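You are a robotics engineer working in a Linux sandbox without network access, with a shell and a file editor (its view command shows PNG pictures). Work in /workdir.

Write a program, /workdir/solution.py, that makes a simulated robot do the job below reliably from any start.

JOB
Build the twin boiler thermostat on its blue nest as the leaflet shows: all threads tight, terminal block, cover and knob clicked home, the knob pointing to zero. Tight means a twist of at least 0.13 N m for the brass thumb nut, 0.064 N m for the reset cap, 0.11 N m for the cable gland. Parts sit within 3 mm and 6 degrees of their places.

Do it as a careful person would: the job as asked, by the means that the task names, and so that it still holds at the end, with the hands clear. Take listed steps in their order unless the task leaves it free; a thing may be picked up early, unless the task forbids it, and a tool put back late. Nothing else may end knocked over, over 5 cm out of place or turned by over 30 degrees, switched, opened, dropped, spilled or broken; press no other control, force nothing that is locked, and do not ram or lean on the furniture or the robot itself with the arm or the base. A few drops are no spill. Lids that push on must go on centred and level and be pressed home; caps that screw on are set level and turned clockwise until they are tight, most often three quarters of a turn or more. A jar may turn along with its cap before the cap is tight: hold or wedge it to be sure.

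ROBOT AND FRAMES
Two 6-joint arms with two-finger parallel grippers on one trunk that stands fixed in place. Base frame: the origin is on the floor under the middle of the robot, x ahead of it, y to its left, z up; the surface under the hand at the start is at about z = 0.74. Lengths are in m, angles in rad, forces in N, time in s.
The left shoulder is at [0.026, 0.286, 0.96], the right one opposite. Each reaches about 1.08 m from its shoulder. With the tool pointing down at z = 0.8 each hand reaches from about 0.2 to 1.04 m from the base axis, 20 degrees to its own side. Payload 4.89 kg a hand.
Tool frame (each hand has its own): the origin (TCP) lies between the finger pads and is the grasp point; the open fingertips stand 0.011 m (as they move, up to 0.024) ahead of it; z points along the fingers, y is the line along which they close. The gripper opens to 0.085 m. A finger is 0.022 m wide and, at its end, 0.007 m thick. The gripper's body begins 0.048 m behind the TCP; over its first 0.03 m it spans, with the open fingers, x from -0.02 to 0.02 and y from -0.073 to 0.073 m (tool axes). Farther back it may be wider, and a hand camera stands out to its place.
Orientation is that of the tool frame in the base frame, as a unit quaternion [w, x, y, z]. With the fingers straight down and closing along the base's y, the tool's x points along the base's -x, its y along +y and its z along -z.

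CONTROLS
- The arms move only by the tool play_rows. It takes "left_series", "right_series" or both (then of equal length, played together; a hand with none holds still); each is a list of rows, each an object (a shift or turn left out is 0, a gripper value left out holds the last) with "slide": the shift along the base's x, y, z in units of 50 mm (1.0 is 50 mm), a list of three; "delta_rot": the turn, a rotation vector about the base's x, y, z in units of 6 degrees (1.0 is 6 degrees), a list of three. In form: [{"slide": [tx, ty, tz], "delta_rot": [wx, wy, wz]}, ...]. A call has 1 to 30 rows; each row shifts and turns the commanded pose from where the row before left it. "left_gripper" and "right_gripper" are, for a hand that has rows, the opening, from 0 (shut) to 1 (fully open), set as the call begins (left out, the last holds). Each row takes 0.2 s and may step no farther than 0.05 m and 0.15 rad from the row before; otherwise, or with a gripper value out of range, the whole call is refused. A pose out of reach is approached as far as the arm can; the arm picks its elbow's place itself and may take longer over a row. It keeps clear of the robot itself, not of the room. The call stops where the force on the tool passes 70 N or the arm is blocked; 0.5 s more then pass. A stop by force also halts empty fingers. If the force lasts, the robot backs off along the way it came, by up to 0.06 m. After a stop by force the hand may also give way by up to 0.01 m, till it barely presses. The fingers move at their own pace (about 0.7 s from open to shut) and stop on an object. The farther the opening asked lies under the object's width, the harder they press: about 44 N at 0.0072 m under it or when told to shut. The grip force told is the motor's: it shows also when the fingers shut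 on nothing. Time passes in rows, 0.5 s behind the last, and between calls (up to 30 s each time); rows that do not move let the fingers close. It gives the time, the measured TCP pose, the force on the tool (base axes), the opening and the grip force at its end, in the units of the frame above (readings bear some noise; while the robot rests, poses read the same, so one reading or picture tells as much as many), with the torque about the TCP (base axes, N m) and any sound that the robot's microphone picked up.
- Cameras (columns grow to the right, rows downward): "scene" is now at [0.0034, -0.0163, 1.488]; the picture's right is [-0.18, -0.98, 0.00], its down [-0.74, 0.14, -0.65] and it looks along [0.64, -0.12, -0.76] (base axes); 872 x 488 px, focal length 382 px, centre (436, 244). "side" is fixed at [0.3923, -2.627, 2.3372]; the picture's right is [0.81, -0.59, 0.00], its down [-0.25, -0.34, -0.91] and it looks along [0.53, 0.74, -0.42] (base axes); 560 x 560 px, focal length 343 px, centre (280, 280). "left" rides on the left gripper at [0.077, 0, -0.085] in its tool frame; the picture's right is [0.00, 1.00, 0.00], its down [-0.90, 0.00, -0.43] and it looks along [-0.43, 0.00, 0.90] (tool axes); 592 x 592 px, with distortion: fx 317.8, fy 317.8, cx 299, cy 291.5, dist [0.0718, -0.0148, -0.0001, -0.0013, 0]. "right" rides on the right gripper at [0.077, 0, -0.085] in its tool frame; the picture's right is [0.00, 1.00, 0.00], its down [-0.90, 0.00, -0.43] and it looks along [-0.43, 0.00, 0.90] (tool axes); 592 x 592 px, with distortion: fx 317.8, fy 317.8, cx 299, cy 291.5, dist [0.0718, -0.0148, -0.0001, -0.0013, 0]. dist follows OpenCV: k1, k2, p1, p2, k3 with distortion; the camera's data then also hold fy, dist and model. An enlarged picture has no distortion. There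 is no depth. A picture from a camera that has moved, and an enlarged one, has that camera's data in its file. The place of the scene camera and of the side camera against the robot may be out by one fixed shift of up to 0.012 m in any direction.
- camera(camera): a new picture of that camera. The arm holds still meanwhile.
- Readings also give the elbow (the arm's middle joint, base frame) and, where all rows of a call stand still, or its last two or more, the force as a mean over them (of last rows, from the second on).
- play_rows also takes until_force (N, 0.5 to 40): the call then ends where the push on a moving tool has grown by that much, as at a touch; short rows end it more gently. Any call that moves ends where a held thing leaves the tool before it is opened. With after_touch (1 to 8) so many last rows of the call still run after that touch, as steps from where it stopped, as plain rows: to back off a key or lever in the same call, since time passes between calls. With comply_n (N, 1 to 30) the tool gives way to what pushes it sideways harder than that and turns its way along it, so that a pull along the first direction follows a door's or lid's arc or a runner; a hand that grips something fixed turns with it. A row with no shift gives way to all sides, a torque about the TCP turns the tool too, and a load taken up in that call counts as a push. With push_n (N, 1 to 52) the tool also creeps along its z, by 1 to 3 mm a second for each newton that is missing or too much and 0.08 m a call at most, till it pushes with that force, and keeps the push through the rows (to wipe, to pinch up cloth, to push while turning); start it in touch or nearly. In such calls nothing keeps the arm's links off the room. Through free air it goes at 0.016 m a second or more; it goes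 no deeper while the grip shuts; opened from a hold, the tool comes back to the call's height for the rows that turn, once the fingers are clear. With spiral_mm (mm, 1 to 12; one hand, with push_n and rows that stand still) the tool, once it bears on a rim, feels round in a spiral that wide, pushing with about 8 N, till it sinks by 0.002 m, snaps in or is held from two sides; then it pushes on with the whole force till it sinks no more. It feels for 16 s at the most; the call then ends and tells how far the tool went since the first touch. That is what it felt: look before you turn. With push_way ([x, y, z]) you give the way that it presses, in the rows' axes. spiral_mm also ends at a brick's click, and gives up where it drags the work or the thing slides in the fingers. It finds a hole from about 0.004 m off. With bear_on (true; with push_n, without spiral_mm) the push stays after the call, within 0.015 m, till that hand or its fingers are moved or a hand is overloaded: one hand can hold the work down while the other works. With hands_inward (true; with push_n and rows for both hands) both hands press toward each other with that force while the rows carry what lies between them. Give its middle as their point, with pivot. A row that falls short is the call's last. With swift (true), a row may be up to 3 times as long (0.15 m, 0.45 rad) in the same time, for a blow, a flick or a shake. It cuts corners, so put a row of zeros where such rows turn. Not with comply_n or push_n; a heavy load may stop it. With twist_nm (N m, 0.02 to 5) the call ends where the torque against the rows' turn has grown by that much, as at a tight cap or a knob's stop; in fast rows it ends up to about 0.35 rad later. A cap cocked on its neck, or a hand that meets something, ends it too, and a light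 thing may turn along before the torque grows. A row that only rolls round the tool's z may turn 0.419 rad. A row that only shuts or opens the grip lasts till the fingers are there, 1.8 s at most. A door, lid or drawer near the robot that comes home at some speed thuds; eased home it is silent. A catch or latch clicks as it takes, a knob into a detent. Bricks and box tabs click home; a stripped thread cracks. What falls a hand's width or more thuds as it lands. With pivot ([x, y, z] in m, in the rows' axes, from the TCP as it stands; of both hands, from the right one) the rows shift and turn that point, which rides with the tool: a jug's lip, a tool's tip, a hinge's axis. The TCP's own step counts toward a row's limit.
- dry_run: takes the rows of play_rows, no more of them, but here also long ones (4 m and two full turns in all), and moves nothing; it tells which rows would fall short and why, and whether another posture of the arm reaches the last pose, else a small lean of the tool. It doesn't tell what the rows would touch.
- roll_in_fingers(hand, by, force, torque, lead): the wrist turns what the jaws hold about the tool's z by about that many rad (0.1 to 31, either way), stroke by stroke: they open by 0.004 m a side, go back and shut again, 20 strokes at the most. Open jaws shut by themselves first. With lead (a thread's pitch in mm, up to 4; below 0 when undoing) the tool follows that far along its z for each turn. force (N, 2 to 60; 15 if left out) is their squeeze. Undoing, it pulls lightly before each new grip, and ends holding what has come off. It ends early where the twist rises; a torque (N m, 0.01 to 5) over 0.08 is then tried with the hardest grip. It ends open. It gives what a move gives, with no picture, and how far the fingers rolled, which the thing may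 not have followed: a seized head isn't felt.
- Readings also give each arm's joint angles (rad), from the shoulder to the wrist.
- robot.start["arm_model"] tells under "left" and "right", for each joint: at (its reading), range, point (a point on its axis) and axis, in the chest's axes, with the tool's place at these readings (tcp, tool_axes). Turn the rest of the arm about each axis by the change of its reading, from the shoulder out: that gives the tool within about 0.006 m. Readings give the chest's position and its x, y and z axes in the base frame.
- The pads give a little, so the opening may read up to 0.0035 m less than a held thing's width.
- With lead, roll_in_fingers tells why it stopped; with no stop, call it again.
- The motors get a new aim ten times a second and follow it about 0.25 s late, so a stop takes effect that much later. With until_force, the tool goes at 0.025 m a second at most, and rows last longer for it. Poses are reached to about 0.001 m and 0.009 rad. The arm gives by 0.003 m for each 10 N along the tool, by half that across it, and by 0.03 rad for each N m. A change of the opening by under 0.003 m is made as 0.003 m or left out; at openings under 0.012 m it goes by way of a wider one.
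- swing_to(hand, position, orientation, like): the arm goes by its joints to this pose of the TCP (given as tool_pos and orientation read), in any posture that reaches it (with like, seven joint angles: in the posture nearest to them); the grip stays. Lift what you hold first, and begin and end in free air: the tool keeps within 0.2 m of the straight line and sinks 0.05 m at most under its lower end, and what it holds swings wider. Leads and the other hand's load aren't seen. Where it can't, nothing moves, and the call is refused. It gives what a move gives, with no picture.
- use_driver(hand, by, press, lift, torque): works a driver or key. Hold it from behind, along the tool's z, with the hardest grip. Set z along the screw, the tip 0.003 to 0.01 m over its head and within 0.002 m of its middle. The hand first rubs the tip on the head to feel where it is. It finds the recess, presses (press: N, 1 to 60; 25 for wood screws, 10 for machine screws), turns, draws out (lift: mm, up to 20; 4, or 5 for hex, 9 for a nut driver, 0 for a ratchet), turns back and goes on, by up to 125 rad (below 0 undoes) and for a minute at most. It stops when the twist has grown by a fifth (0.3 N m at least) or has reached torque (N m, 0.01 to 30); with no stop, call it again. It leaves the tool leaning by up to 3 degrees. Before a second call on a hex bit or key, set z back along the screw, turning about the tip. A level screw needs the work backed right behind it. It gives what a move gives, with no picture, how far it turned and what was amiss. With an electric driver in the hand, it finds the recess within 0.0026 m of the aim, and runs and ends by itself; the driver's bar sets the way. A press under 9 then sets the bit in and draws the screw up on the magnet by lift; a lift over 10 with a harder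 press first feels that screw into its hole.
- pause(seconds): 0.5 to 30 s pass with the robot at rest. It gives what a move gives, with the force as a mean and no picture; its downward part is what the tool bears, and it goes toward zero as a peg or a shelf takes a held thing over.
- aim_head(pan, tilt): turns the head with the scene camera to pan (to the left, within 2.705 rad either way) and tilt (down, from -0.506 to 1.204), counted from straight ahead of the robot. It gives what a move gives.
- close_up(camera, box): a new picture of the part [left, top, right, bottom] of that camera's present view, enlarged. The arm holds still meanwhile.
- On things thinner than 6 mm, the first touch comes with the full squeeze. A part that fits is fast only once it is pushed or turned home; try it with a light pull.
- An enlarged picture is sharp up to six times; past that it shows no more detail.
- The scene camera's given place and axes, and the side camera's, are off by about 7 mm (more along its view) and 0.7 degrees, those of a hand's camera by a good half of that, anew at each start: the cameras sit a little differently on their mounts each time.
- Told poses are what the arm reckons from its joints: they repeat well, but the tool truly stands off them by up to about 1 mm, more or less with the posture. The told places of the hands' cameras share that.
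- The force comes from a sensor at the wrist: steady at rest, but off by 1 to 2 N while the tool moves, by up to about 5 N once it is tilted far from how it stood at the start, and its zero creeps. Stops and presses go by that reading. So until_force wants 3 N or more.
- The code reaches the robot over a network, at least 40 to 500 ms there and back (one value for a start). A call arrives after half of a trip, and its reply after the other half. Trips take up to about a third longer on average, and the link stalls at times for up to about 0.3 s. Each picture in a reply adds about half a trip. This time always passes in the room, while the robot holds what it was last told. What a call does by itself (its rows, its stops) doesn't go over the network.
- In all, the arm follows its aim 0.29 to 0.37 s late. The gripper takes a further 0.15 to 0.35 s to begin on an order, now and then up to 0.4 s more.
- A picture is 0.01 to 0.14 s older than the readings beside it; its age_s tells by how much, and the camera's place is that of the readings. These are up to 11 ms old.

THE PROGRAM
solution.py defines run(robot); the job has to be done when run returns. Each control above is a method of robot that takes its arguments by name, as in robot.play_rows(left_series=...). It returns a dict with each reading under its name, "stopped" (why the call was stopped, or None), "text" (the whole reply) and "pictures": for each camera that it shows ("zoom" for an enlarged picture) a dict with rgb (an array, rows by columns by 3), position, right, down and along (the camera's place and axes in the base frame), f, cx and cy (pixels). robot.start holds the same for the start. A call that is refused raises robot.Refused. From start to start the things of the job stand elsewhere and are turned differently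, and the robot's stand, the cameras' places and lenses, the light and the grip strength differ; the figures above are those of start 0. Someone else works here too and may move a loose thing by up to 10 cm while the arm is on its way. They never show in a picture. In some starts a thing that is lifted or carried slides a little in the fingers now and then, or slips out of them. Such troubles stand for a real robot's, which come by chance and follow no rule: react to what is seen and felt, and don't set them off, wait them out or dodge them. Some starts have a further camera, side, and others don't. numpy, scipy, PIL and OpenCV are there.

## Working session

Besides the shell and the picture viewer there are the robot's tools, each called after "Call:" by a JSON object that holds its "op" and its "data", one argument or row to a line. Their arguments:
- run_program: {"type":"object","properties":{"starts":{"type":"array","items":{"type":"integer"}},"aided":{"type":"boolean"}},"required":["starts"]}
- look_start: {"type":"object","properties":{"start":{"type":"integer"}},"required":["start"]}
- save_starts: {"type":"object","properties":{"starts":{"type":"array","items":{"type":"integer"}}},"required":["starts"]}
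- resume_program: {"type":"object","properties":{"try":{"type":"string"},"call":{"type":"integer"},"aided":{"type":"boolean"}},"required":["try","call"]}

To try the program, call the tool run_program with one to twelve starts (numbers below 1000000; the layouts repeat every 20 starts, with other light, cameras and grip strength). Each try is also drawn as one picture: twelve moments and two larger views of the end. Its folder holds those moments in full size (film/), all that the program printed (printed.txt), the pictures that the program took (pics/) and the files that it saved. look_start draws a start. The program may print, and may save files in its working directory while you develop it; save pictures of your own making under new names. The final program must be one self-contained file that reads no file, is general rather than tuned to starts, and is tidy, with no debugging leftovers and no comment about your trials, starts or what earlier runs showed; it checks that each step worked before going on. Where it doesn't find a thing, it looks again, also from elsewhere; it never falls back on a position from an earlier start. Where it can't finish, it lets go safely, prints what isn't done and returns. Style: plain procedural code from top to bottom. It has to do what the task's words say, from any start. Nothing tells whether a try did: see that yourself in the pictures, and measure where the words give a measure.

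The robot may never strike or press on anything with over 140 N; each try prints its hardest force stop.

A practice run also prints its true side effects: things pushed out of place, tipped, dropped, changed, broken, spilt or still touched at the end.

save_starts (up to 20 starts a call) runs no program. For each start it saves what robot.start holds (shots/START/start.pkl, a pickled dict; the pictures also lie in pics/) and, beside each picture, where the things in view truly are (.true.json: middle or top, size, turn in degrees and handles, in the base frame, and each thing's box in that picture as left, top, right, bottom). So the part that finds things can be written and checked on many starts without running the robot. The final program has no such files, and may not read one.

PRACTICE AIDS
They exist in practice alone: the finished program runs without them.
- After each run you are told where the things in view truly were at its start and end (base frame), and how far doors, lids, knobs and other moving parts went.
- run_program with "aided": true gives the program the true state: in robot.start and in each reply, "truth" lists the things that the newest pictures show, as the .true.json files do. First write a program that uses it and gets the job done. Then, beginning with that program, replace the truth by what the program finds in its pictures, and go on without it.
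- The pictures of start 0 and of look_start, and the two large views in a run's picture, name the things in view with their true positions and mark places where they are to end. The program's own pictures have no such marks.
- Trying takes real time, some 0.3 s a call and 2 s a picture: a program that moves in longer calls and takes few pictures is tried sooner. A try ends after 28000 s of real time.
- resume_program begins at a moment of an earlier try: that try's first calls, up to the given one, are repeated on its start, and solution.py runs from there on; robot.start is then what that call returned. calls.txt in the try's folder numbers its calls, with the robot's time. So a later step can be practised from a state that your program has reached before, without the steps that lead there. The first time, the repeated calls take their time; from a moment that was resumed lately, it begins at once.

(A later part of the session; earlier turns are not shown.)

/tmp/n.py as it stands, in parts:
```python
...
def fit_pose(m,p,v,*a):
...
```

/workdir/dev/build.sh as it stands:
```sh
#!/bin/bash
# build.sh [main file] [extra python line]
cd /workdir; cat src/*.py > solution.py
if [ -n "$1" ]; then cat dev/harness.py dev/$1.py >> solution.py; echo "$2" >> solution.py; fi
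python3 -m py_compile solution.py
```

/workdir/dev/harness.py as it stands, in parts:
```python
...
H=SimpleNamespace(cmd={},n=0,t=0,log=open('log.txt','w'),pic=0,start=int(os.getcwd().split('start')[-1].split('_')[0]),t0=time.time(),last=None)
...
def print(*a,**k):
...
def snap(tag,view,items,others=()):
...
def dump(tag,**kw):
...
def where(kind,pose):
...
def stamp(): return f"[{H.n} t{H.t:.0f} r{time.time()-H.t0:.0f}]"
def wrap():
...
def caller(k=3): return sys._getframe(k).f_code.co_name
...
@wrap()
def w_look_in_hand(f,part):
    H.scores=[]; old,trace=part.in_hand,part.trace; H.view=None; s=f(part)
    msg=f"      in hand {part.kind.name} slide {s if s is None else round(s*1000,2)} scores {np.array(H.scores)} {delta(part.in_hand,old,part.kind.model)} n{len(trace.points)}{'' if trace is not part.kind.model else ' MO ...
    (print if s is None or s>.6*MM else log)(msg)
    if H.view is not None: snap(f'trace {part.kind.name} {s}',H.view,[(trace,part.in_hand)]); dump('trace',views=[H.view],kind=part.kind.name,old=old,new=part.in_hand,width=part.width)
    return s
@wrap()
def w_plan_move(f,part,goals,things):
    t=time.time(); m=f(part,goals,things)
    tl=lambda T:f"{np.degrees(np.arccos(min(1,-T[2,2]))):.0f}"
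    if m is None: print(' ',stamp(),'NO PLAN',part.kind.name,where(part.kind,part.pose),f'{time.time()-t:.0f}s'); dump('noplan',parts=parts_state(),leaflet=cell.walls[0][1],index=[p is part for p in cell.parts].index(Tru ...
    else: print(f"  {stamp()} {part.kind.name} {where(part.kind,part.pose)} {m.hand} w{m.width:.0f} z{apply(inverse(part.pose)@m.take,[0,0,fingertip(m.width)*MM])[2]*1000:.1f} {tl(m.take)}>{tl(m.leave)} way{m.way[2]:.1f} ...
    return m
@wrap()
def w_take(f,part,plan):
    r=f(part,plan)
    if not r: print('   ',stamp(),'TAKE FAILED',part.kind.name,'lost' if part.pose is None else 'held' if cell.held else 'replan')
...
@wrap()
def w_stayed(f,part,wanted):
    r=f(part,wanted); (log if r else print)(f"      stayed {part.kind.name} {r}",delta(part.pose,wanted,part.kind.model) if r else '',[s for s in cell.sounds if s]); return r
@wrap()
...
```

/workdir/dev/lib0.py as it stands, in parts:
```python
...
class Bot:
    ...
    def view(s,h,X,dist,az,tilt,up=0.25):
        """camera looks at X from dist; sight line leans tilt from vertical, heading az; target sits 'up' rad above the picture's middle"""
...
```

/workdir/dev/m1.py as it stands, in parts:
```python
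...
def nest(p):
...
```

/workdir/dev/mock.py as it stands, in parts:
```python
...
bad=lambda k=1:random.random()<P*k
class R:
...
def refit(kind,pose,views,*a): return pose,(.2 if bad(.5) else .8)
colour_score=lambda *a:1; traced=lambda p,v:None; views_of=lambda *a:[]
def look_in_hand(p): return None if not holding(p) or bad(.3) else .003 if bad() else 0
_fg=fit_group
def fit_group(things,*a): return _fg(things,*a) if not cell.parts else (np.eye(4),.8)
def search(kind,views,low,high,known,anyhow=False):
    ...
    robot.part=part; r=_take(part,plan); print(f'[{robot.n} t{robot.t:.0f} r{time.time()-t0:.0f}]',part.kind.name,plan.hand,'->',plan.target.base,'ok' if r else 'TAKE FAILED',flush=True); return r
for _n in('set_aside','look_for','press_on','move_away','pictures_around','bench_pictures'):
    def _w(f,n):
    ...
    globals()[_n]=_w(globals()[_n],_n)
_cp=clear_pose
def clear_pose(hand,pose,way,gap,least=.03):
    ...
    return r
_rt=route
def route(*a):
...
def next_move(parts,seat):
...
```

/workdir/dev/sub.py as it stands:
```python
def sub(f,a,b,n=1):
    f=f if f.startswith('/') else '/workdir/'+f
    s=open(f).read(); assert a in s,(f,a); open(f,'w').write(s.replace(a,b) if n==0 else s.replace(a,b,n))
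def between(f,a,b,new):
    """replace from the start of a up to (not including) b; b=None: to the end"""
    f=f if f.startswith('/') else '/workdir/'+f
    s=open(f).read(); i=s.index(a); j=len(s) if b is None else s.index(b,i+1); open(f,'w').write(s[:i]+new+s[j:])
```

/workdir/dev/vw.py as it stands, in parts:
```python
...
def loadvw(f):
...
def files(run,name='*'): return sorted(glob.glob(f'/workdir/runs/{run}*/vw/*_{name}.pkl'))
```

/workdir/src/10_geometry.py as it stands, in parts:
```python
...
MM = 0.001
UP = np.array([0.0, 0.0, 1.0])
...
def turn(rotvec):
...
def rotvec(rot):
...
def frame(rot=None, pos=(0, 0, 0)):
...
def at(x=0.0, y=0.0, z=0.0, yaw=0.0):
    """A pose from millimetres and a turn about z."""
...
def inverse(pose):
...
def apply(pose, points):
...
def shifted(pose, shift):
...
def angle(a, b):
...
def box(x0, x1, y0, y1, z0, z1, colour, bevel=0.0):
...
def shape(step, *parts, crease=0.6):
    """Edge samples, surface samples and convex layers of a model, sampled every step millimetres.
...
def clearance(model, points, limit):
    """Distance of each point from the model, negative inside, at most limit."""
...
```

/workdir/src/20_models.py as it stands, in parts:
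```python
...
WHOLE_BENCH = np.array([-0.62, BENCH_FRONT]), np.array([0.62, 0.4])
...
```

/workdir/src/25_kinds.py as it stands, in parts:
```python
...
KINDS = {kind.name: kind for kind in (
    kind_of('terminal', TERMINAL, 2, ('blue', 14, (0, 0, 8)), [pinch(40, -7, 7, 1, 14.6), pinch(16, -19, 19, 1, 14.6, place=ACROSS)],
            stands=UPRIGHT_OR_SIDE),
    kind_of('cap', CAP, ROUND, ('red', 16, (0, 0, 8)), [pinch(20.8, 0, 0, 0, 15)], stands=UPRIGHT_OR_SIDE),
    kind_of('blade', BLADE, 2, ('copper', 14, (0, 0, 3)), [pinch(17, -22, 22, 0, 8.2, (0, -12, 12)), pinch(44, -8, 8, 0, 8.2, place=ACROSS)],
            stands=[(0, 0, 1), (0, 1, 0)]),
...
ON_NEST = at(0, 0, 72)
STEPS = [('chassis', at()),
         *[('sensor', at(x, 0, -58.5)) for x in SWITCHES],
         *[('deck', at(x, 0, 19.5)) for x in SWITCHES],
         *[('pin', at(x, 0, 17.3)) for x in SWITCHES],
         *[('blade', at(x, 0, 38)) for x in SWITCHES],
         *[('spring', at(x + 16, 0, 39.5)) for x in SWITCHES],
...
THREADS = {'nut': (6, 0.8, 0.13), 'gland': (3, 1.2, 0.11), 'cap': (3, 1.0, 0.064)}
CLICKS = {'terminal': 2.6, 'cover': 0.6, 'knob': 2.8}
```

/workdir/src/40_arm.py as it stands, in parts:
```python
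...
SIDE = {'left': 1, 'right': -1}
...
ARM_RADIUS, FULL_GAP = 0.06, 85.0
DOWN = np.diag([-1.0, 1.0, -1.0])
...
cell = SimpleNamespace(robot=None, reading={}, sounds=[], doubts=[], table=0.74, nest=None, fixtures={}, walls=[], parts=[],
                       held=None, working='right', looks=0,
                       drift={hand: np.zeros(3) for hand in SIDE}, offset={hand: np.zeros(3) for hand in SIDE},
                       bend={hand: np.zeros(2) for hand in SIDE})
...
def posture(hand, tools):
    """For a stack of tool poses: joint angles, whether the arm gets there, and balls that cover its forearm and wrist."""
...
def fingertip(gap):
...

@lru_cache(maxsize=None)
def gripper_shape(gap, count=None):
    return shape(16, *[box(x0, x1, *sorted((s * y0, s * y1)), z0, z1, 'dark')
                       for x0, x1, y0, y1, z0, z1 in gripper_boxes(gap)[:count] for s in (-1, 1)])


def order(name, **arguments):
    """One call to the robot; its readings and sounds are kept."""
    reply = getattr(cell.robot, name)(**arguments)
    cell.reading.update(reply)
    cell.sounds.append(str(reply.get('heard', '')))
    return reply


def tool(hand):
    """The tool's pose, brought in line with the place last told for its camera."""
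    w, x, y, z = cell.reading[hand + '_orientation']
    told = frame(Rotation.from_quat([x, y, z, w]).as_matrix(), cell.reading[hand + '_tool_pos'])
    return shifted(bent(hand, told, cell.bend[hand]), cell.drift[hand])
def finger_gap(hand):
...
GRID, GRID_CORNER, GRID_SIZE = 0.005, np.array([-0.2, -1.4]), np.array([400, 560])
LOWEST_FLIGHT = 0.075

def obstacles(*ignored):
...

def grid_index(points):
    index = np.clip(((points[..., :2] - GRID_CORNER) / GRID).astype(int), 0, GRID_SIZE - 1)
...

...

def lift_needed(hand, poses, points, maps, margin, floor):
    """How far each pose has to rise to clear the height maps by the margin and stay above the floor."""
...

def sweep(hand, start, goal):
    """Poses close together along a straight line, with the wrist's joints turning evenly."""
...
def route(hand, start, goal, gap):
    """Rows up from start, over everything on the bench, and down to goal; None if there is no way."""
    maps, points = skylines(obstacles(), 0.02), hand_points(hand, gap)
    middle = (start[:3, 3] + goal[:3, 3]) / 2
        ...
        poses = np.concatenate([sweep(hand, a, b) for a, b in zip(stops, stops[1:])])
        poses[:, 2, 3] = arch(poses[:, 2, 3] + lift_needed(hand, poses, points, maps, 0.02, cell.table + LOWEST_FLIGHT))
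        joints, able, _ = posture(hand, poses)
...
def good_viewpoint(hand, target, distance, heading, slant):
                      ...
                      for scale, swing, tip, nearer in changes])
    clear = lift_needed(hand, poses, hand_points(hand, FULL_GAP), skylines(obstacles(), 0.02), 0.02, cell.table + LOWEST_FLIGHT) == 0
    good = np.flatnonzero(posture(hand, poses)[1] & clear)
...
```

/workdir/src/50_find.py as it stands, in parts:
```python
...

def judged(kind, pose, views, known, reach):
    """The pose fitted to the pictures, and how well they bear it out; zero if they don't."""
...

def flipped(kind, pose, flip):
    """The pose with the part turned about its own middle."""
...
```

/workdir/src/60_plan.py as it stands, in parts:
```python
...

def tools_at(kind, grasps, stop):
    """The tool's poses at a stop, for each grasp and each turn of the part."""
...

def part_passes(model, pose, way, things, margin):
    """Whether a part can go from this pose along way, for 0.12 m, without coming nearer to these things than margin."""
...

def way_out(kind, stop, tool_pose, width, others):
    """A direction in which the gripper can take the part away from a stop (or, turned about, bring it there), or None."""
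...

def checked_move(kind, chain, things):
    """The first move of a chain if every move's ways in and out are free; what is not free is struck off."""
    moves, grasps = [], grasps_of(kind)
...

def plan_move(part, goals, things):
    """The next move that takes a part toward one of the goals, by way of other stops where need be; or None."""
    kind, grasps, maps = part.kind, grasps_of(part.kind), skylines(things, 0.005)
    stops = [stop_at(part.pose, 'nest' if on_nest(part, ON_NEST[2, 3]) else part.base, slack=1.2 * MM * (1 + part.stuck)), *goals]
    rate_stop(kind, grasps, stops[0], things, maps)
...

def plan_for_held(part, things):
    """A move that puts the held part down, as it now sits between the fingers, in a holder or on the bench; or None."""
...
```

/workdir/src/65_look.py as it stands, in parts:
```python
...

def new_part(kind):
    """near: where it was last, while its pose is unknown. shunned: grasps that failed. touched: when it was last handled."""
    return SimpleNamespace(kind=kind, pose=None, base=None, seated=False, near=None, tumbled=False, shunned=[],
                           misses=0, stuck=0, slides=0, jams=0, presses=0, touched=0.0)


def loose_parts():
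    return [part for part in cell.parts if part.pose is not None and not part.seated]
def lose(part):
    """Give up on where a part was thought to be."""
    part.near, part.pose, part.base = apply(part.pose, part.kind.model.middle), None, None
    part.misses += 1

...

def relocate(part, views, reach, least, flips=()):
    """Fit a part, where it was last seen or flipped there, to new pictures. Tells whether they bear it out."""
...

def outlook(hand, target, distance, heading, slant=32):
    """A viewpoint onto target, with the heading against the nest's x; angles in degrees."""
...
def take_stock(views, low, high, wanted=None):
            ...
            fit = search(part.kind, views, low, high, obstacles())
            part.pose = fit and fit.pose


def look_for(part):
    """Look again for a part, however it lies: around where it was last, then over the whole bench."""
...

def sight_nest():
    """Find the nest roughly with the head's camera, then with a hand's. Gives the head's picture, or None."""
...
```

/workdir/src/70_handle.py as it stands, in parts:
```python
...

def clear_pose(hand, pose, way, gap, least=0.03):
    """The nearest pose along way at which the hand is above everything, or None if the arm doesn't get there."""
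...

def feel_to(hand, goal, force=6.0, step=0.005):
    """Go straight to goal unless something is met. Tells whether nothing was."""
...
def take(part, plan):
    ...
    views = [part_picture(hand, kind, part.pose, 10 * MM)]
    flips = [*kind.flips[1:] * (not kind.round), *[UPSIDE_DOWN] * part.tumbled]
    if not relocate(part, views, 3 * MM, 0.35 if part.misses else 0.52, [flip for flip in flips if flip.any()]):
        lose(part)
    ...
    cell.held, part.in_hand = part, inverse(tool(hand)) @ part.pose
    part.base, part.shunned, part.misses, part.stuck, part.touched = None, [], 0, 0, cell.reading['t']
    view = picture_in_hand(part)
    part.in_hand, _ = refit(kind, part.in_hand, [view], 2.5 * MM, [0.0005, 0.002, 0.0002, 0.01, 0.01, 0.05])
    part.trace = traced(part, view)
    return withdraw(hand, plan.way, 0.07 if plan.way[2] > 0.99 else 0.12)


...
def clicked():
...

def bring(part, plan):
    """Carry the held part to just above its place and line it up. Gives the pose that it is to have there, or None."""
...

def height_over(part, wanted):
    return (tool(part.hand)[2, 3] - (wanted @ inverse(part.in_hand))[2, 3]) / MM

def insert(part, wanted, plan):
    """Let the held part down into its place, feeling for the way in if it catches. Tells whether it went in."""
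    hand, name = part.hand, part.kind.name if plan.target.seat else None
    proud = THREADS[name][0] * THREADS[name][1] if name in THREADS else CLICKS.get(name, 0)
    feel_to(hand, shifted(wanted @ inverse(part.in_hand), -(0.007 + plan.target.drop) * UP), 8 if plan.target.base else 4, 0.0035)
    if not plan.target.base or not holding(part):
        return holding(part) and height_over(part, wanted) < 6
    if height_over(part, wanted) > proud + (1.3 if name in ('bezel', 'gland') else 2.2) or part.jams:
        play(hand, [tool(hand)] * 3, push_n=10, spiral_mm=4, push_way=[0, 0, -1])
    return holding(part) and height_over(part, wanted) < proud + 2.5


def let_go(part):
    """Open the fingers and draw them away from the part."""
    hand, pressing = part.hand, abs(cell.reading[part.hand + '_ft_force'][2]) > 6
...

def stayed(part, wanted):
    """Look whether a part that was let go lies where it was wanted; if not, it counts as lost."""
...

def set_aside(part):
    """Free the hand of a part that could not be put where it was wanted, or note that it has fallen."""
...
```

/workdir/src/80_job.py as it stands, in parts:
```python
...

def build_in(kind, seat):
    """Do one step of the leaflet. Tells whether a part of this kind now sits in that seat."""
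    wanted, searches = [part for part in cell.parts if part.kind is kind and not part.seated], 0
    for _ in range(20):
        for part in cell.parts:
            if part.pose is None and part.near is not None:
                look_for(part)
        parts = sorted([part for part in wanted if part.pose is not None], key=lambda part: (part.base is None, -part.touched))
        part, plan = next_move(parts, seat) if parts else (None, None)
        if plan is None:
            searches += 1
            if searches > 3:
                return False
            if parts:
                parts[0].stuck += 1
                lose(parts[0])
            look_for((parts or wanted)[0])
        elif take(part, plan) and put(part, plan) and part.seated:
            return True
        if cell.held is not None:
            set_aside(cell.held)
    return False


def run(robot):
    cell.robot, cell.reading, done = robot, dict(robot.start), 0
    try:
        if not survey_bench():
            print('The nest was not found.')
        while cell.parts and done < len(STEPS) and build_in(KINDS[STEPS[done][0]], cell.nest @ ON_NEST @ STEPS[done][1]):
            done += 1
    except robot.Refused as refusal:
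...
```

```bash
cd /workdir; export OMP_NUM_THREADS=1 OPENBLAS_NUM_THREADS=1; python3 - <<'E'
exec(open('/workdir/dev/sub.py').read())
# ---- hazards
sub('src/40_arm.py','''def grid_index(points):''','''@lru_cache(maxsize=None)
def room_shape(reach, height):
    return shape(12, box(-reach, reach, -reach, reach, 0, height, 'bench'))


def flight_maps():
    """Height maps of what the hand has to stay above: the obstacles, and wherever a large part that is lost may have got to."""
    things = obstacles()
    for part in cell.parts:
        model = part.kind.model
        if part.pose is None and part.last is not None and model.radius > 0.05:
            height = min(apply(part.last, model.corners)[:, 2].max() - cell.table, 2 * model.radius)
            things.append((room_shape(100 + round(model.radius / MM), round(height / MM)),
                           frame(pos=(*apply(part.last, model.middle)[:2], cell.table))))
    return skylines(things, FLIGHT_MARGIN)


def grid_index(points):''')
sub('src/40_arm.py','LOWEST_FLIGHT = 0.075','LOWEST_FLIGHT, FLIGHT_MARGIN = 0.075, 0.02')
between('src/40_arm.py','def lift_needed(','def sweep(','''def lift_needed(hand, poses, points, maps):
    """How far each pose has to rise to clear the height maps."""
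    balls = posture(hand, poses)[2]
    world = points @ poses[:, :3, :3].transpose(0, 2, 1) + poses[:, None, :3, 3]
    for_hand = np.maximum(maps[0][grid_index(world)] + FLIGHT_MARGIN, cell.table + LOWEST_FLIGHT) - world[..., 2]
    for_arm = maps[1][grid_index(balls)] + FLIGHT_MARGIN + ARM_RADIUS - balls[..., 2]
    return np.maximum(np.maximum(for_hand.max(axis=1), for_arm.max(axis=1)), 0)


def clear_pose(hand, pose, way, gap, least=0.03, maps=None):
    """The nearest pose along way at which the hand is above everything, or None if the arm doesn't get there."""
    poses = np.array([shifted(pose, way * k) for k in np.arange(least, 0.3, 0.005)])
    good = np.flatnonzero((lift_needed(hand, poses, hand_points(hand, gap), maps or flight_maps()) == 0) & posture(hand, poses)[1])
    return poses[good[0]] if len(good) else None


''')
sub('src/40_arm.py','maps, points = skylines(obstacles(), 0.02), hand_points(hand, gap)','maps, points = flight_maps(), hand_points(hand, gap)')
sub('src/40_arm.py','lift_needed(hand, poses, points, maps, 0.02, cell.table + LOWEST_FLIGHT))','lift_needed(hand, poses, points, maps))')
sub('src/40_arm.py','hand_points(hand, FULL_GAP), skylines(obstacles(), 0.02), 0.02, cell.table + LOWEST_FLIGHT) == 0','hand_points(hand, FULL_GAP), flight_maps()) == 0')
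between('src/70_handle.py','def clear_pose(','def feel_to(','')

# ---- judging
between('src/50_find.py','def judged(','def flipped(','''def known_already(kind, pose, known):
    return any(model is kind.model and apart(kind, pose, place) < 5 * MM for model, place in known)


def judged(kind, pose, views, known, reach, sunk=4 * MM):
    """The pose fitted to the pictures, and how well they bear it out; zero if they don't or it is sunk into other things."""
    near = views_of(kind.model, pose, views)
    pose, edges = fit_pose(kind.model, pose, near, reach, [0.005] * 3 + [0.15] * 3, known)
    colours = colour_score(kind, pose, near, known)
    likely = edges > 0.15 and (colours > 0.2 or edges > 0.6) and overlap(kind.model, pose, known) < sunk
    return SimpleNamespace(pose=pose, edges=edges, colours=colours,
                           score=(edges + 0.5 * colours) * (likely and not known_already(kind, pose, known)))


''')

# ---- planning
sub('src/60_plan.py','''def tools_at(kind''','''def base_of(part):
    """The name of the fixture that a loose part sits in or on, or None."""
    for name, place in part.kind.holders:
        if apart(part.kind, part.pose, cell.fixtures[name][1] @ place) < 8 * MM:
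            return name
    return 'nest' if on_nest(part, ON_NEST[2, 3]) else None


def tools_at(kind''')
between('src/60_plan.py','def part_passes(','def way_out(','''def part_passes(model, pose, way, things, margin, length=0.12):
    """Whether a part can go from this pose along way without coming nearer to these things than margin.
    A margin below zero counts from how deep it seems to reach into them already."""
    points = points_near(things, apply(pose, model.middle) + length / 2 * way, model.radius + length / 2 + 0.01)
    moved = np.concatenate([points - way * k for k in np.arange(0.003, length, 0.006)])
    if margin < 0:
        margin = min(margin, clearance(model, apply(inverse(pose), points), MM).min(initial=0) + margin / 2)
    return clearance(model, apply(inverse(pose), moved), max(margin, 0) + MM).min(initial=1) > margin


''')
between('src/60_plan.py','def checked_move(','def plan_move(','''def checked_move(kind, chain, things, maps):
    """The first move of a chain if every move's ways in and out are free; what is not free is struck off."""
    moves, grasps = [], grasps_of(kind)
    for source, target, hand, grasp in chain:
        ends, width = [], grasps.widths[grasp]
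        for stop in (source, target):
            tools = tools_at(kind, grasps, stop)
            pose = tools[grasp, stop.costs[hand, grasp].argmin()]
            way = way_out(kind, stop, pose, width, things)
            if way is None or clear_pose(list(SIDE)[hand], pose, -pose[:3, 2] if stop is source else UP, width + 6, 0.06, maps) is None:
                alike = (tools[..., :3, 2] @ pose[:3, 2] > 0.995) & (tools[..., :3, 0] @ pose[:3, 0] > 0.96)
                stop.costs[slice(None) if way is None else hand, alike] = np.inf
                return None
            ends.append((pose, way))
        (take, way), (leave, _) = ends
        moves.append(SimpleNamespace(hand=list(SIDE)[hand], width=width, take=take, way=way,
                                     wanted=leave @ inverse(take) @ source.pose, target=target))
    return moves[0]


''')
sub('src/60_plan.py','''    kind, grasps, maps = part.kind, grasps_of(part.kind), skylines(things, 0.005)
    stops = [stop_at(part.pose, 'nest' if on_nest(part, ON_NEST[2, 3]) else part.base, slack''','''    kind, grasps, maps, flight = part.kind, grasps_of(part.kind), skylines(things, 0.005), flight_maps()
    stops = [stop_at(part.pose, base_of(part), slack''')
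sub('src/60_plan.py','checked_move(kind, chain, things)\n','checked_move(kind, chain, things, flight)\n')
sub('src/60_plan.py','''def plan_for_held(''','''def plan_push(part, things):
    """A stroke of the shut fingers that pushes a part out of a place where it can't be gripped; or None."""
    model, middle, own = part.kind.model, apply(part.pose, part.kind.model.middle), apply(part.pose, part.kind.model.cloud[::3])
    points, maps, flight, plans = points_near(things, middle, 0.3), skylines(things, 0.005), flight_maps(), []
    tools = np.array([frame(turn(UP * heading) @ turn([0, tilt, 0]) @ DOWN, middle)
                      for heading in np.arange(0, 2 * np.pi, np.pi / 8) for tilt in np.radians([0, -20, 20, -40, 40, -55, 55])])
    tools[:, 2, 3] += max(own[:, 2].min() - cell.table, 0) + (2.5 - room_over_table(tools, 4, 4)) * MM
    tools[:, :2, 3] -= fingertip(4) * MM * tools[:, :2, 2]
    tall = points_near(things, middle, 0.4)
    tall = cKDTree(tall[tall[:, 2] > own[:, 2].max()])
    for heading in np.arange(0, 2 * np.pi, np.pi / 8):
        way = turn(UP * heading)[:, 0]
        if not part_passes(model, part.pose, way, things, -1.2 * MM, 0.05):
            continue
        starts, step = tools.copy(), frame(pos=0.002 * way) - np.eye(4)
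        for _ in range(int(model.radius / 0.002) + 30):
            starts[room_for_gripper(starts, 4, 4, own) < 2] -= step
        for count in range(0, 25, 3):
            starts = starts[room_for_gripper(starts + count * step, 4, 4, points) >= 1]
        for hand in SIDE if len(starts) else ():
            _, able, balls = posture(hand, starts)
            able &= posture(hand, starts + 24 * step)[1] & np.all(balls[..., 2] > maps[1][grid_index(balls)] + ARM_RADIUS + 0.02, axis=1)
            gain = min(tall.query(middle + 0.045 * way)[0], 0.08) / 0.03 - (hand != cell.working) * 0.1
            plans += [(gain - start[2, 2], hand, start, way) for start in starts[able]]
    for _, hand, start, way in sorted(plans, key=lambda plan: -plan[0]):
        entry = clear_pose(hand, start, -start[:3, 2], 4, 0.03, flight)
        if entry is not None:
            return SimpleNamespace(hand=hand, entry=entry, start=start, shift=0.048 * way)
    return None


def plan_for_held(''')

# ---- looking
between('src/65_look.py','def new_part(','def loose_parts(','''def new_part(kind):
    """last: where it was, while its pose is unknown. shunned: grasps that failed. touched: when it was last handled."""
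    return SimpleNamespace(kind=kind, pose=None, last=None, seated=False, tumbled=False, shunned=[],
                           misses=0, stuck=0, slides=0, jams=0, presses=0, touched=0.0)


''')
sub('src/65_look.py','''    part.near, part.pose, part.base = apply(part.pose, part.kind.model.middle), None, None
''','''    part.last, part.pose = part.pose, None
''')
between('src/65_look.py','def relocate(','def outlook(','''def fitted(part, pose, views, reach):
    """How well the pictures bear out that a part lies about like this, and its pose as refined on them."""
    kind, others = part.kind, obstacles(part)
    pose, flat = settled(kind, pose)
    height, tilt = 0.0001 if flat or base_of(part) else 0.001, 0.002 if flat else 0.04
    pose, score = refit(kind, pose, views, reach, [0.003, 0.003, height, tilt, tilt, 0.08], others)
    likely = (score > 0.6 or colour_score(kind, pose, views, others) > 0.15) and not known_already(kind, pose, others)
    return score * likely, pose


def nudged(part, views):
    """The pose that suits the pictures best, of those that a part has after it was pushed or has rolled a little."""
    model, middle = part.kind.model, frame(pos=apply(part.pose, part.kind.model.middle))
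    step, views = np.clip(model.radius / 12, MM, 2 * MM), [unexplained(view, obstacles(part)) for view in views]
    poses = [middle @ at(yaw=k * 1.5 * step / model.radius) @ inverse(middle) @ part.pose for k in range(-10, 11)]
    return ranked(model, poses, views, step, square_of_shifts(0.02, step))[0]


def relocate(part, views, reach, least, roam=False):
    """Fit a part to new pictures where it was last seen; with roam, also flipped or a little way off. Tells whether it is there."""
    best, pose = fitted(part, part.pose, views, reach)
    flips = [*part.kind.flips[1:] * (not part.kind.round), *[UPSIDE_DOWN] * part.tumbled]
    guesses = [flipped(part.kind, part.pose, flip) for flip in flips if flip.any()] if roam else []
    for guess in guesses + ([nudged(part, views)] if roam and best < 0.62 else []):
        score, other = fitted(part, guess, views, reach)
        if score - 0.07 > best:
            best, pose = score - 0.07, other
    if best > least:
        part.pose = pose
    return best > least


''')
between('src/65_look.py','def look_for(','def sight_nest(','''def likely_poses(part):
    """Where a lost part may well be: in one of its holders, in the seat that is next, or where it was last."""
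    name, seat = STEPS[sum(other.seated for other in cell.parts)]
    return [cell.fixtures[holder][1] @ place for holder, place in part.kind.holders] \\
        + [cell.nest @ ON_NEST @ seat] * (name == part.kind.name) + [part.last] * (part.last is not None)


def look_for(part):
    """Look again for a part, however it lies: around where it was last, then over the whole bench."""
    kind, fits = part.kind, []
    for doubt, radius in zip((0, 0.04, 0.08), (0.13, 0.24, None) if part.last is not None and part.misses < 4 else (None,)):
        if radius:
            place = apply(part.last, kind.model.middle) * [1, 1, 0] + (cell.table + 0.02) * UP
            views, middle = pictures_around(place, radius), apply(inverse(cell.nest), place)[:2]
            low, high = np.maximum(middle - radius, WHOLE_BENCH[0]), np.minimum(middle + radius, WHOLE_BENCH[1])
        else:
            views, (low, high) = bench_pictures(), WHOLE_BENCH
        take_stock(views, low, high, part)
        for pose in likely_poses(part):
            fit = len(views_of(kind.model, pose, views)) > 1 and judged(kind, pose, views, obstacles(), 4 * MM, np.inf)
            fits += [(fit.score - doubt, fit)] if fit and fit.score and fit.edges > 0.42 else []
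        for anyhow in (False, True):
            if not any(fit.edges > 0.62 for _, fit in fits) or part.tumbled:
                fit = search(kind, views, low, high, obstacles(), anyhow)
                fits += [(fit.score - doubt - 0.05 * anyhow, fit)] if fit else []
        if any(fit.edges > 0.47 for _, fit in fits):
            break
    part.pose, part.last = max(fits, key=lambda entry: entry[0])[1].pose if fits else None, None


''')
sub('src/65_look.py','''            part.pose = fit and fit.pose
''','''            if fit:
                part.pose, part.last = fit.pose, None
''')

# ---- handling
sub('src/70_handle.py','''    flips = [*kind.flips[1:] * (not kind.round), *[UPSIDE_DOWN] * part.tumbled]
    if not relocate(part, views, 3 * MM, 0.35 if part.misses else 0.52, [flip for flip in flips if flip.any()]):''','''    if not relocate(part, views, 3 * MM, 0.35 if part.misses else 0.45, roam=True):''')
sub('src/70_handle.py','''    part.base, part.shunned, part.misses, part.stuck, part.touched = None, [], 0, 0, cell.reading['t']''','''    part.shunned, part.misses, part.stuck, part.touched = [], 0, 0, cell.reading['t']''')
sub('src/70_handle.py','''    part.trace = traced(part, view)
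    return withdraw(hand, plan.way, 0.07 if plan.way[2] > 0.99 else 0.12)
''','''    part.trace = traced(part, view, [(model, inverse(view.tool) @ pose) for model, pose in obstacles()])
    part.traced_at, part.gripped = view.tool, part.in_hand
    return withdraw(hand, plan.way, 0.07 if plan.way[2] > 0.99 else 0.12)


def push_clear(part):
    """Push a part along the bench, out of a place where it can't be gripped."""
    plan = plan_push(part, obstacles(part))
    if plan and travel(plan.hand, plan.entry, 4):
        if feel_to(plan.hand, plan.start):
            feel_to(plan.hand, shifted(plan.start, plan.shift), 10)
            part.pose = shifted(part.pose, plan.shift)
        withdraw(plan.hand, -plan.start[:3, 2], np.linalg.norm((plan.entry - plan.start)[:3, 3]))
''')
between('src/70_handle.py','def bring(','def height_over(','''def sits_askew(part, plan):
    """Whether the held part has slid so far between the fingers that it is better gripped anew than put as planned."""
    goal, swung = plan.wanted @ inverse(part.in_hand), angle(part.in_hand[:3, 2], part.gripped[:3, 2])
    slide, points = apart(part.kind, part.in_hand, part.gripped), points_near(obstacles(), goal[:3, 3], 0.2)
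    if not plan.target.base or slide < MM or part.slides > 2:
        return False
    if plan.target.seat and (part.kind.name in THREADS or part.kind.name in CLICKS):
        return slide > 1.5 * MM or swung > 0.04
    return swung > 0.11 or room_for_gripper(goal[None], part.width + 6, part.width + 3, points)[0] < 0.3


def bring(part, plan):
    """Carry the held part to just above its place and line it up. Gives the pose that it is to have there, or None."""
    hand, wanted, things = part.hand, plan.wanted, base_things(plan.target.base)
    pose = lookout(part, wanted, things)
    if pose is None or not travel(hand, pose):
        return None
    views, height = [], hover_height(part.kind.model, wanted, things)
    for closer in (True, False):
        if not look_in_hand(part):
            return None
        if sits_askew(part, plan):
            part.slides += 1
            return None
        if things:
            views.append(base_picture(hand, part, wanted))
            motion, score = fit_group(things, frame(pos=plan.wanted[:3, 3]), views, 2.5 * MM, [0.002, 0.002, 0.0001, 0.0005, 0.0005, 0.01])
            wanted = motion @ plan.wanted
            if plan.target.seat and score < 0.2:
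                return None
        goal = shifted(wanted @ inverse(part.in_hand), height * UP)
        if closer and not (travel(hand, shifted(goal, 0.015 * UP)) and feel_to(hand, goal)):
            return None
    return wanted if move(hand, goal) else None


''')
between('src/70_handle.py','def insert(','def let_go(','''def insert(part, wanted, plan):
    """Let the held part down into its place, feeling for the way in if it catches. Tells whether it went in."""
    hand, name = part.hand, part.kind.name if plan.target.seat else None
    proud = THREADS[name][0] * THREADS[name][1] if name in THREADS else CLICKS.get(name, 0)
    caught, jammed = (1.7, 5) if name in THREADS else (1.3, 1.6) if name == 'bezel' else (2.2, 2.5)
    feel_to(hand, shifted(wanted @ inverse(part.in_hand), -(0.007 + plan.target.drop) * UP), 8 if plan.target.base else 4, 0.0035)
    if not plan.target.base or not holding(part):
        return holding(part) and height_over(part, wanted) < 6
    if height_over(part, wanted) > proud + caught or part.jams:
        play(hand, [tool(hand)] * 3, push_n=10, spiral_mm=4, push_way=[0, 0, -1])
    return holding(part) and (-4 - plan.target.drop / MM < height_over(part, wanted) < proud + jammed or name in CLICKS and clicked())


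''')
between('src/70_handle.py','def stayed(','def set_aside(','''def stayed(part, wanted, exactly):
    """Look whether a part that was let go lies where it was wanted: exactly, or else thereabouts."""
    for again in (False, True):
        part.pose = wanted
        views = pictures_around(apply(wanted, part.kind.model.middle), max(part.kind.model.radius, 0.05)) if again \\
            else [part_picture(part.hand, part.kind, wanted, (10 if exactly else 20) * MM)]
        if relocate(part, views, 3 * MM, 0.33 if again and exactly else 0.45, roam=not exactly) \\
                and not (exactly and apart(part.kind, part.pose, wanted) > (3 + again) * MM):
            return True
    return False


def put(part, plan):
    """Set the held part down as planned, make it fast if this is its seat, and look whether it stayed there."""
    hand, name = part.hand, part.kind.name if plan.target.seat else None
    for _ in range(2):
        wanted, cell.sounds = bring(part, plan), []
        if wanted is None:
            return False
        if insert(part, wanted, plan):
            break
        part.jams += 1
        withdraw(hand, UP, 0.03 + max(part.kind.model.high[2], 0.01))
    else:
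        return False
    if name in THREADS and not screw_down(part):
        part.jams += 1
        withdraw(hand, UP, 0.05)
        return False
    if name in CLICKS:
        play(hand, [tool(hand)] * 10, push_n=35)
    let_go(part)
    if name in CLICKS and not clicked():
        press_on(part, apply(wanted, [-12 * MM * (name == 'cover'), 0, 0]))
    fast = name in THREADS or name in CLICKS and clicked()
    if not stayed(part, shifted(wanted, -plan.target.drop * UP), plan.target.base is not None):
        if not fast:
            part.tumbled = True
            lose(part)
            return False
        cell.doubts.append(f'the {name} is fast, but was not seen in its place')
    if name in CLICKS and not fast:
        part.presses += 1
        if part.presses < 3:
            return False
        cell.doubts.append(f'the {name} was not heard to click')
    if plan.target.seat:
        part.pose, part.seated = plan.wanted, True
    return True


''')
between('src/80_job.py','def build_in(','def run(','''def build_in(kind, seat):
    """Do one step of the leaflet. Tells whether a part of this kind now sits in that seat."""
    wanted, searches = [part for part in cell.parts if part.kind is kind and not part.seated], 0
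    for _ in range(24):
        for part in cell.parts:
            if part.pose is None and part.last is not None:
                look_for(part)
        parts = sorted([part for part in wanted if part.pose is not None], key=lambda part: (base_of(part) is None, -part.touched))
        for part in parts if kind.name not in THREADS and kind.name not in CLICKS else ():
            if apart(kind, part.pose, seat) < 2 * MM:
                part.pose, part.seated = seat, True
                return True
        part, plan = next_move(parts, seat) if parts else (None, None)
        if plan is None:
            searches += 1
            if searches > 6:
                return False
            if parts:
                if parts[0].stuck:
                    push_clear(parts[0])
                parts[0].stuck = min(parts[0].stuck + 1, 2)
                lose(parts[0])
            look_for((parts or wanted)[0])
        elif take(part, plan) and put(part, plan) and part.seated:
            return True
        if cell.held is not None:
            set_aside(cell.held)
    return False


''')
E
grep -n "\.base\b" src/*.py | grep -v -e "stop\.base" -e "target\.base"; grep -n "\.near\|\.leave" src/*.py dev/harness.py dev/mock.py | cut -c1-200; dev/build.sh
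```

```text
dev/harness.py:89:    else: print(f"  {stamp()} {part.kind.name} {where(part.kind,part.pose)} {m.hand} w{m.width:.0f} z{apply(inverse(part.pose)@m.take,[0,0,fingertip(m.width)*MM])[2]*1000:.1f} {tl(m.
dev/harness.py:139:    print('   ',stamp(),'LOOK FOR',part.kind.name,part.near if part.near is None else (apply(inverse(cell.nest),part.near)*1000).round(),'tumbled'*part.tumbled); f(part)
```

```bash
cd /workdir; export OMP_NUM_THREADS=1 OPENBLAS_NUM_THREADS=1; python3 - <<'E'
exec(open('/workdir/dev/sub.py').read())
between('dev/harness.py','''@wrap()
def w_look_in_hand''','''@wrap()
def w_plan_move''','''@wrap()
def w_look_in_hand(f,part):
    H.scores=[]; old,trace=part.in_hand,part.trace; H.view=None; s=f(part); pads=at(z=fingertip(part.width)-3); sh=(part.in_hand@inverse(old)@pads-pads)[:3,3]/MM
    msg=f"      in hand {part.kind.name} {s} scores {np.array(H.scores)} pads{sh} r{np.degrees(rotvec(part.in_hand[:3,:3]@old[:3,:3].T))} n{len(trace.points)}{'' if trace is not part.kind.model else ' MODEL'} gap{finger_gap(part.hand):.1f}"
    (print if not s or old is not part.in_hand else log)(msg)
    if H.view is not None: snap(f'trace {part.kind.name} {s}',H.view,[(trace,part.in_hand)]); dump('trace',views=[H.view],kind=part.kind.name,old=old,new=part.in_hand,width=part.width)
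    return s
@wrap()
def w_plan_push(f,part,things):
    m=f(part,things); print(' ',stamp(),'PUSH',part.kind.name,where(part.kind,part.pose),m and (m.hand,m.start[:3,2].round(2),(cell.nest[:3,:3].T@m.shift*1000).round())); return m
@wrap()
def w_travel(f,hand,goal,gap=None):
    n=H.n; r=f(hand,goal,gap)
    if not r: print('      travel failed',hand,caller(3),H.n-n,'calls',H.last and H.n>n and (H.last['stopped'] or H.last['text'][:160]))
    return r
''')
sub('dev/harness.py','{tl(m.leave)}','{tl(m.wanted@inverse(part.pose)@m.take)}')
sub('dev/harness.py','''def w_stayed(f,part,wanted):
    r=f(part,wanted);''','''def w_stayed(f,part,wanted,exactly):
    r=f(part,wanted,exactly);''')
sub('dev/harness.py',"part.near if part.near is None else (apply(inverse(cell.nest),part.near)*1000).round()","part.last is not None and where(part.kind,part.last)")
sub('dev/mock.py',"traced=lambda p,v:None;","traced=lambda *a:None; nudged=lambda p,v:p.pose;")
sub('dev/mock.py',"def look_in_hand(p): return None if not holding(p) or bad(.3) else .003 if bad() else 0","""def look_in_hand(p):
    if bad(): p.in_hand=at(z=2.5)@p.in_hand
    return holding(p) and not bad(.3)""")
between('dev/mock.py','_cp=clear_pose','_rt=route','')
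sub('dev/mock.py',"'set_aside','look_for'","'push_clear','set_aside','look_for'")
E
dev/build.sh none; cat > /tmp/a.py <<'E'
exec(open('/workdir/dev/vw.py').read())
import collections; rng=np.random.default_rng(0); R=collections.defaultdict(list)
for run in sys.argv[1:]:
    log=open(glob.glob(f'runs/{run}*/log.txt')[0]).read().split('\n'); firsts=set()
    lastn=None
    for i,l in enumerate(log):
        if l.startswith('CHECKPOINT'): want=True
        if l.startswith('    #'): lastn=int(l.split()[0][1:])
        if l.startswith('      fit ') and ' v1 ' in l and 'in hand' not in l and globals().get('want'): firsts.add(lastn+1); want=False
    seen=set()
    for f in files(run):
        nm=f.split('_')[-1][:-4]; n=int(os.path.basename(f)[:4])
        if nm not in KINDS or n not in firsts or n in seen: continue
        seen.add(n); d=loadvw(f); k=KINDS[nm]; p=new_part(k); obstacles=lambda *a:d.others
        p.pose=d.new; s,q=fitted(p,p.pose,d.views,3*MM); c=colour_score(k,q,d.views,d.others)
        off=[]
        for dist in (8,16,60):
            a=rng.uniform(0,7); p.pose=shifted(q,np.array([np.cos(a),np.sin(a),0])*dist*MM); s0=fitted(p,p.pose,d.views,3*MM)[0]; s1,q1=fitted(p,nudged(p,d.views),d.views,3*MM)
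            off+=[s0,s1,apart(k,q1,q)/MM]
        R[nm].append([s,c,*off])
        if s<.5 or max(off[0],off[3],off[6])>.42 or off[7]>.45: print(run,n,nm,np.round(R[nm][-1],2))
for nm,r in R.items():
    r=np.array(r); print(nm,len(r),'true',np.percentile(r[:,0],[0,20,50]).round(2),'col',r[:,1].min().round(2),'false max',r[:,[2,5,8,9]].max(0).round(2),'roam ok',(r[:,4]<2).mean().round(2),(r[:,7]<2).mean().round(2))
E
time (python3 /tmp/a.py 014_start40 014_start41 014_start43 014_start50 > /tmp/o1 & python3 /tmp/a.py 014_start52 014_start54 014_start55 > /tmp/o2; wait); cat /tmp/o1 /tmp/o2
```

```text
014_start41 288 sensor [ 0.    0.01  0.    0.   38.17  0.    0.   42.97  0.    0.   59.79]
014_start41 353 sensor [ 0.    0.    0.    0.   35.84  0.    0.   14.8   0.    0.   90.7 ]
014_start41 731 sensor [ 0.    0.    0.    0.   28.52  0.    0.   20.77  0.    0.   78.59]
014_start43 281 blade [ 0.82  0.85  0.1   0.82  0.    0.54  0.82  0.    0.    0.   47.18]
014_start43 613 cover [ 0.41  0.83  0.05  0.14  5.29  0.07  0.11 10.89  0.03  0.06 61.79]
014_start50 564 bridge [ 0.76  0.87  0.06  0.76  0.    0.47  0.76  0.    0.    0.37 50.74]
014_start50 594 bridge [ 0.71  0.91  0.47  0.71  0.01  0.27  0.71  0.01  0.    0.09 64.51]
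014_start50 719 cover [ 0.42  0.91  0.1   0.1  16.62  0.19  0.11  7.21  0.03  0.03 46.35]
014_start50 727 cover [ 0.44  0.9   0.32  0.24  9.54  0.03  0.45  0.06  0.05  0.02 47.97]
chassis 6 true [0.73 0.73 0.74] col 0.84 false max [0.27 0.11 0.24 0.27] roam ok 1.0 0.83
sensor 27 true [0.   0.62 0.67] col 0.0 false max [0.32 0.16 0.   0.  ] roam ok 0.89 0.74
deck 9 true [0.82 0.84 0.87] col 0.68 false max [0.28 0.11 0.   0.11] roam ok 1.0 1.0
pin 5 true [0.8  0.81 0.86] col 0.93 false max [0.23 0.   0.   0.  ] roam ok 1.0 1.0
blade 4 true [0.82 0.83 0.84] col 0.2 false max [0.16 0.54 0.   0.  ] roam ok 1.0 1.0
spring 5 true [0.76 0.77 0.77] col 0.76 false max [0.22 0.   0.   0.  ] roam ok 1.0 1.0
terminal 4 true [0.89 0.9  0.92] col 0.63 false max [0.21 0.16 0.   0.  ] roam ok 1.0 1.0
bridge 4 true [0.71 0.74 0.76] col 0.81 false max [0.47 0.47 0.33 0.44] roam ok 1.0 1.0
nut 4 true [0.75 0.75 0.78] col 0.26 false max [0.16 0.   0.   0.  ] roam ok 1.0 1.0
cover 11 true [0.41 0.44 0.54] col 0.57 false max [0.37 0.22 0.24 0.37] roam ok 0.36 0.27
gland 7 true [0.64 0.65 0.67] col 0.77 false max [0.18 0.31 0.   0.1 ] roam ok 1.0 1.0
cap 1 true [0.83 0.83 0.83] col 0.93 false max [0.1  0.05 0.   0.  ] roam ok 1.0 1.0
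bezel 1 true [0.83 0.83 0.83] col 0.5 false max [0.22 0.06 0.   0.11] roam ok 1.0 1.0
knob 1 true [0.67 0.67 0.67] col 0.74 false max [0.2  0.09 0.   0.  ] roam ok 1.0 1.0
014_start52 149 sensor [ 0.    0.12  0.    0.66  6.57  0.    0.66  6.56  0.    0.   51.27]
014_start52 324 blade [  0.83   0.89   0.54   0.83   0.     0.     0.83   0.     0.     0.   109.99]
014_start52 387 terminal [  0.92   0.77   0.58   0.92   0.     0.15   0.92   0.     0.     0.   103.83]
014_start52 535 cover [ 0.94  0.93  0.06  0.79  1.45  0.72  0.82  2.34  0.01  0.02 55.31]
014_start54 367 blade [  0.86   0.66   0.5    0.87   0.31   0.07   0.86   0.27   0.     0.   104.73]
014_start55 266 blade [ 0.81  0.91  0.5   0.81  0.    0.52  0.81  0.    0.    0.   81.82]
chassis 3 true [0.62 0.65 0.69] col 0.93 false max [0.22 0.11 0.09 0.14] roam ok 1.0 1.0
sensor 17 true [0.   0.64 0.67] col 0.12 false max [0.36 0.19 0.   0.07] roam ok 0.88 0.88
deck 7 true [0.8  0.82 0.84] col 0.75 false max [0.28 0.24 0.   0.11] roam ok 1.0 1.0
pin 7 true [0.84 0.86 0.87] col 0.91 false max [0.08 0.   0.   0.  ] roam ok 1.0 1.0
blade 5 true [0.75 0.8  0.83] col 0.66 false max [0.54 0.52 0.   0.  ] roam ok 1.0 1.0
spring 6 true [0.74 0.74 0.78] col 0.9 false max [0.22 0.   0.   0.  ] roam ok 1.0 1.0
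terminal 2 true [0.91 0.91 0.92] col 0.72 false max [0.58 0.15 0.   0.  ] roam ok 1.0 1.0
bridge 2 true [0.79 0.79 0.8 ] col 0.9 false max [0.16 0.31 0.32 0.41] roam ok 1.0 0.5
nut 5 true [0.71 0.72 0.74] col 0.91 false max [0.19 0.06 0.   0.  ] roam ok 1.0 1.0
cover 6 true [0.54 0.65 0.75] col 0.92 false max [0.15 0.72 0.07 0.11] roam ok 0.67 0.17
gland 13 true [0.56 0.62 0.69] col 0.89 false max [0.27 0.21 0.11 0.16] roam ok 1.0 1.0
cap 1 true [0.81 0.81 0.81] col 0.93 false max [0.3  0.03 0.   0.  ] roam ok 1.0 1.0
bezel 1 true [0.76 0.76 0.76] col 0.5 false max [0.21 0.04 0.01 0.1 ] roam ok 1.0 1.0
knob 2 true [0.63 0.65 0.66] col 0.6 false max [0.17 0.1  0.   0.  ] roam ok 1.0 1.0
real	0m23.353s
user	0m39.491s
sys	0m1.899s
```

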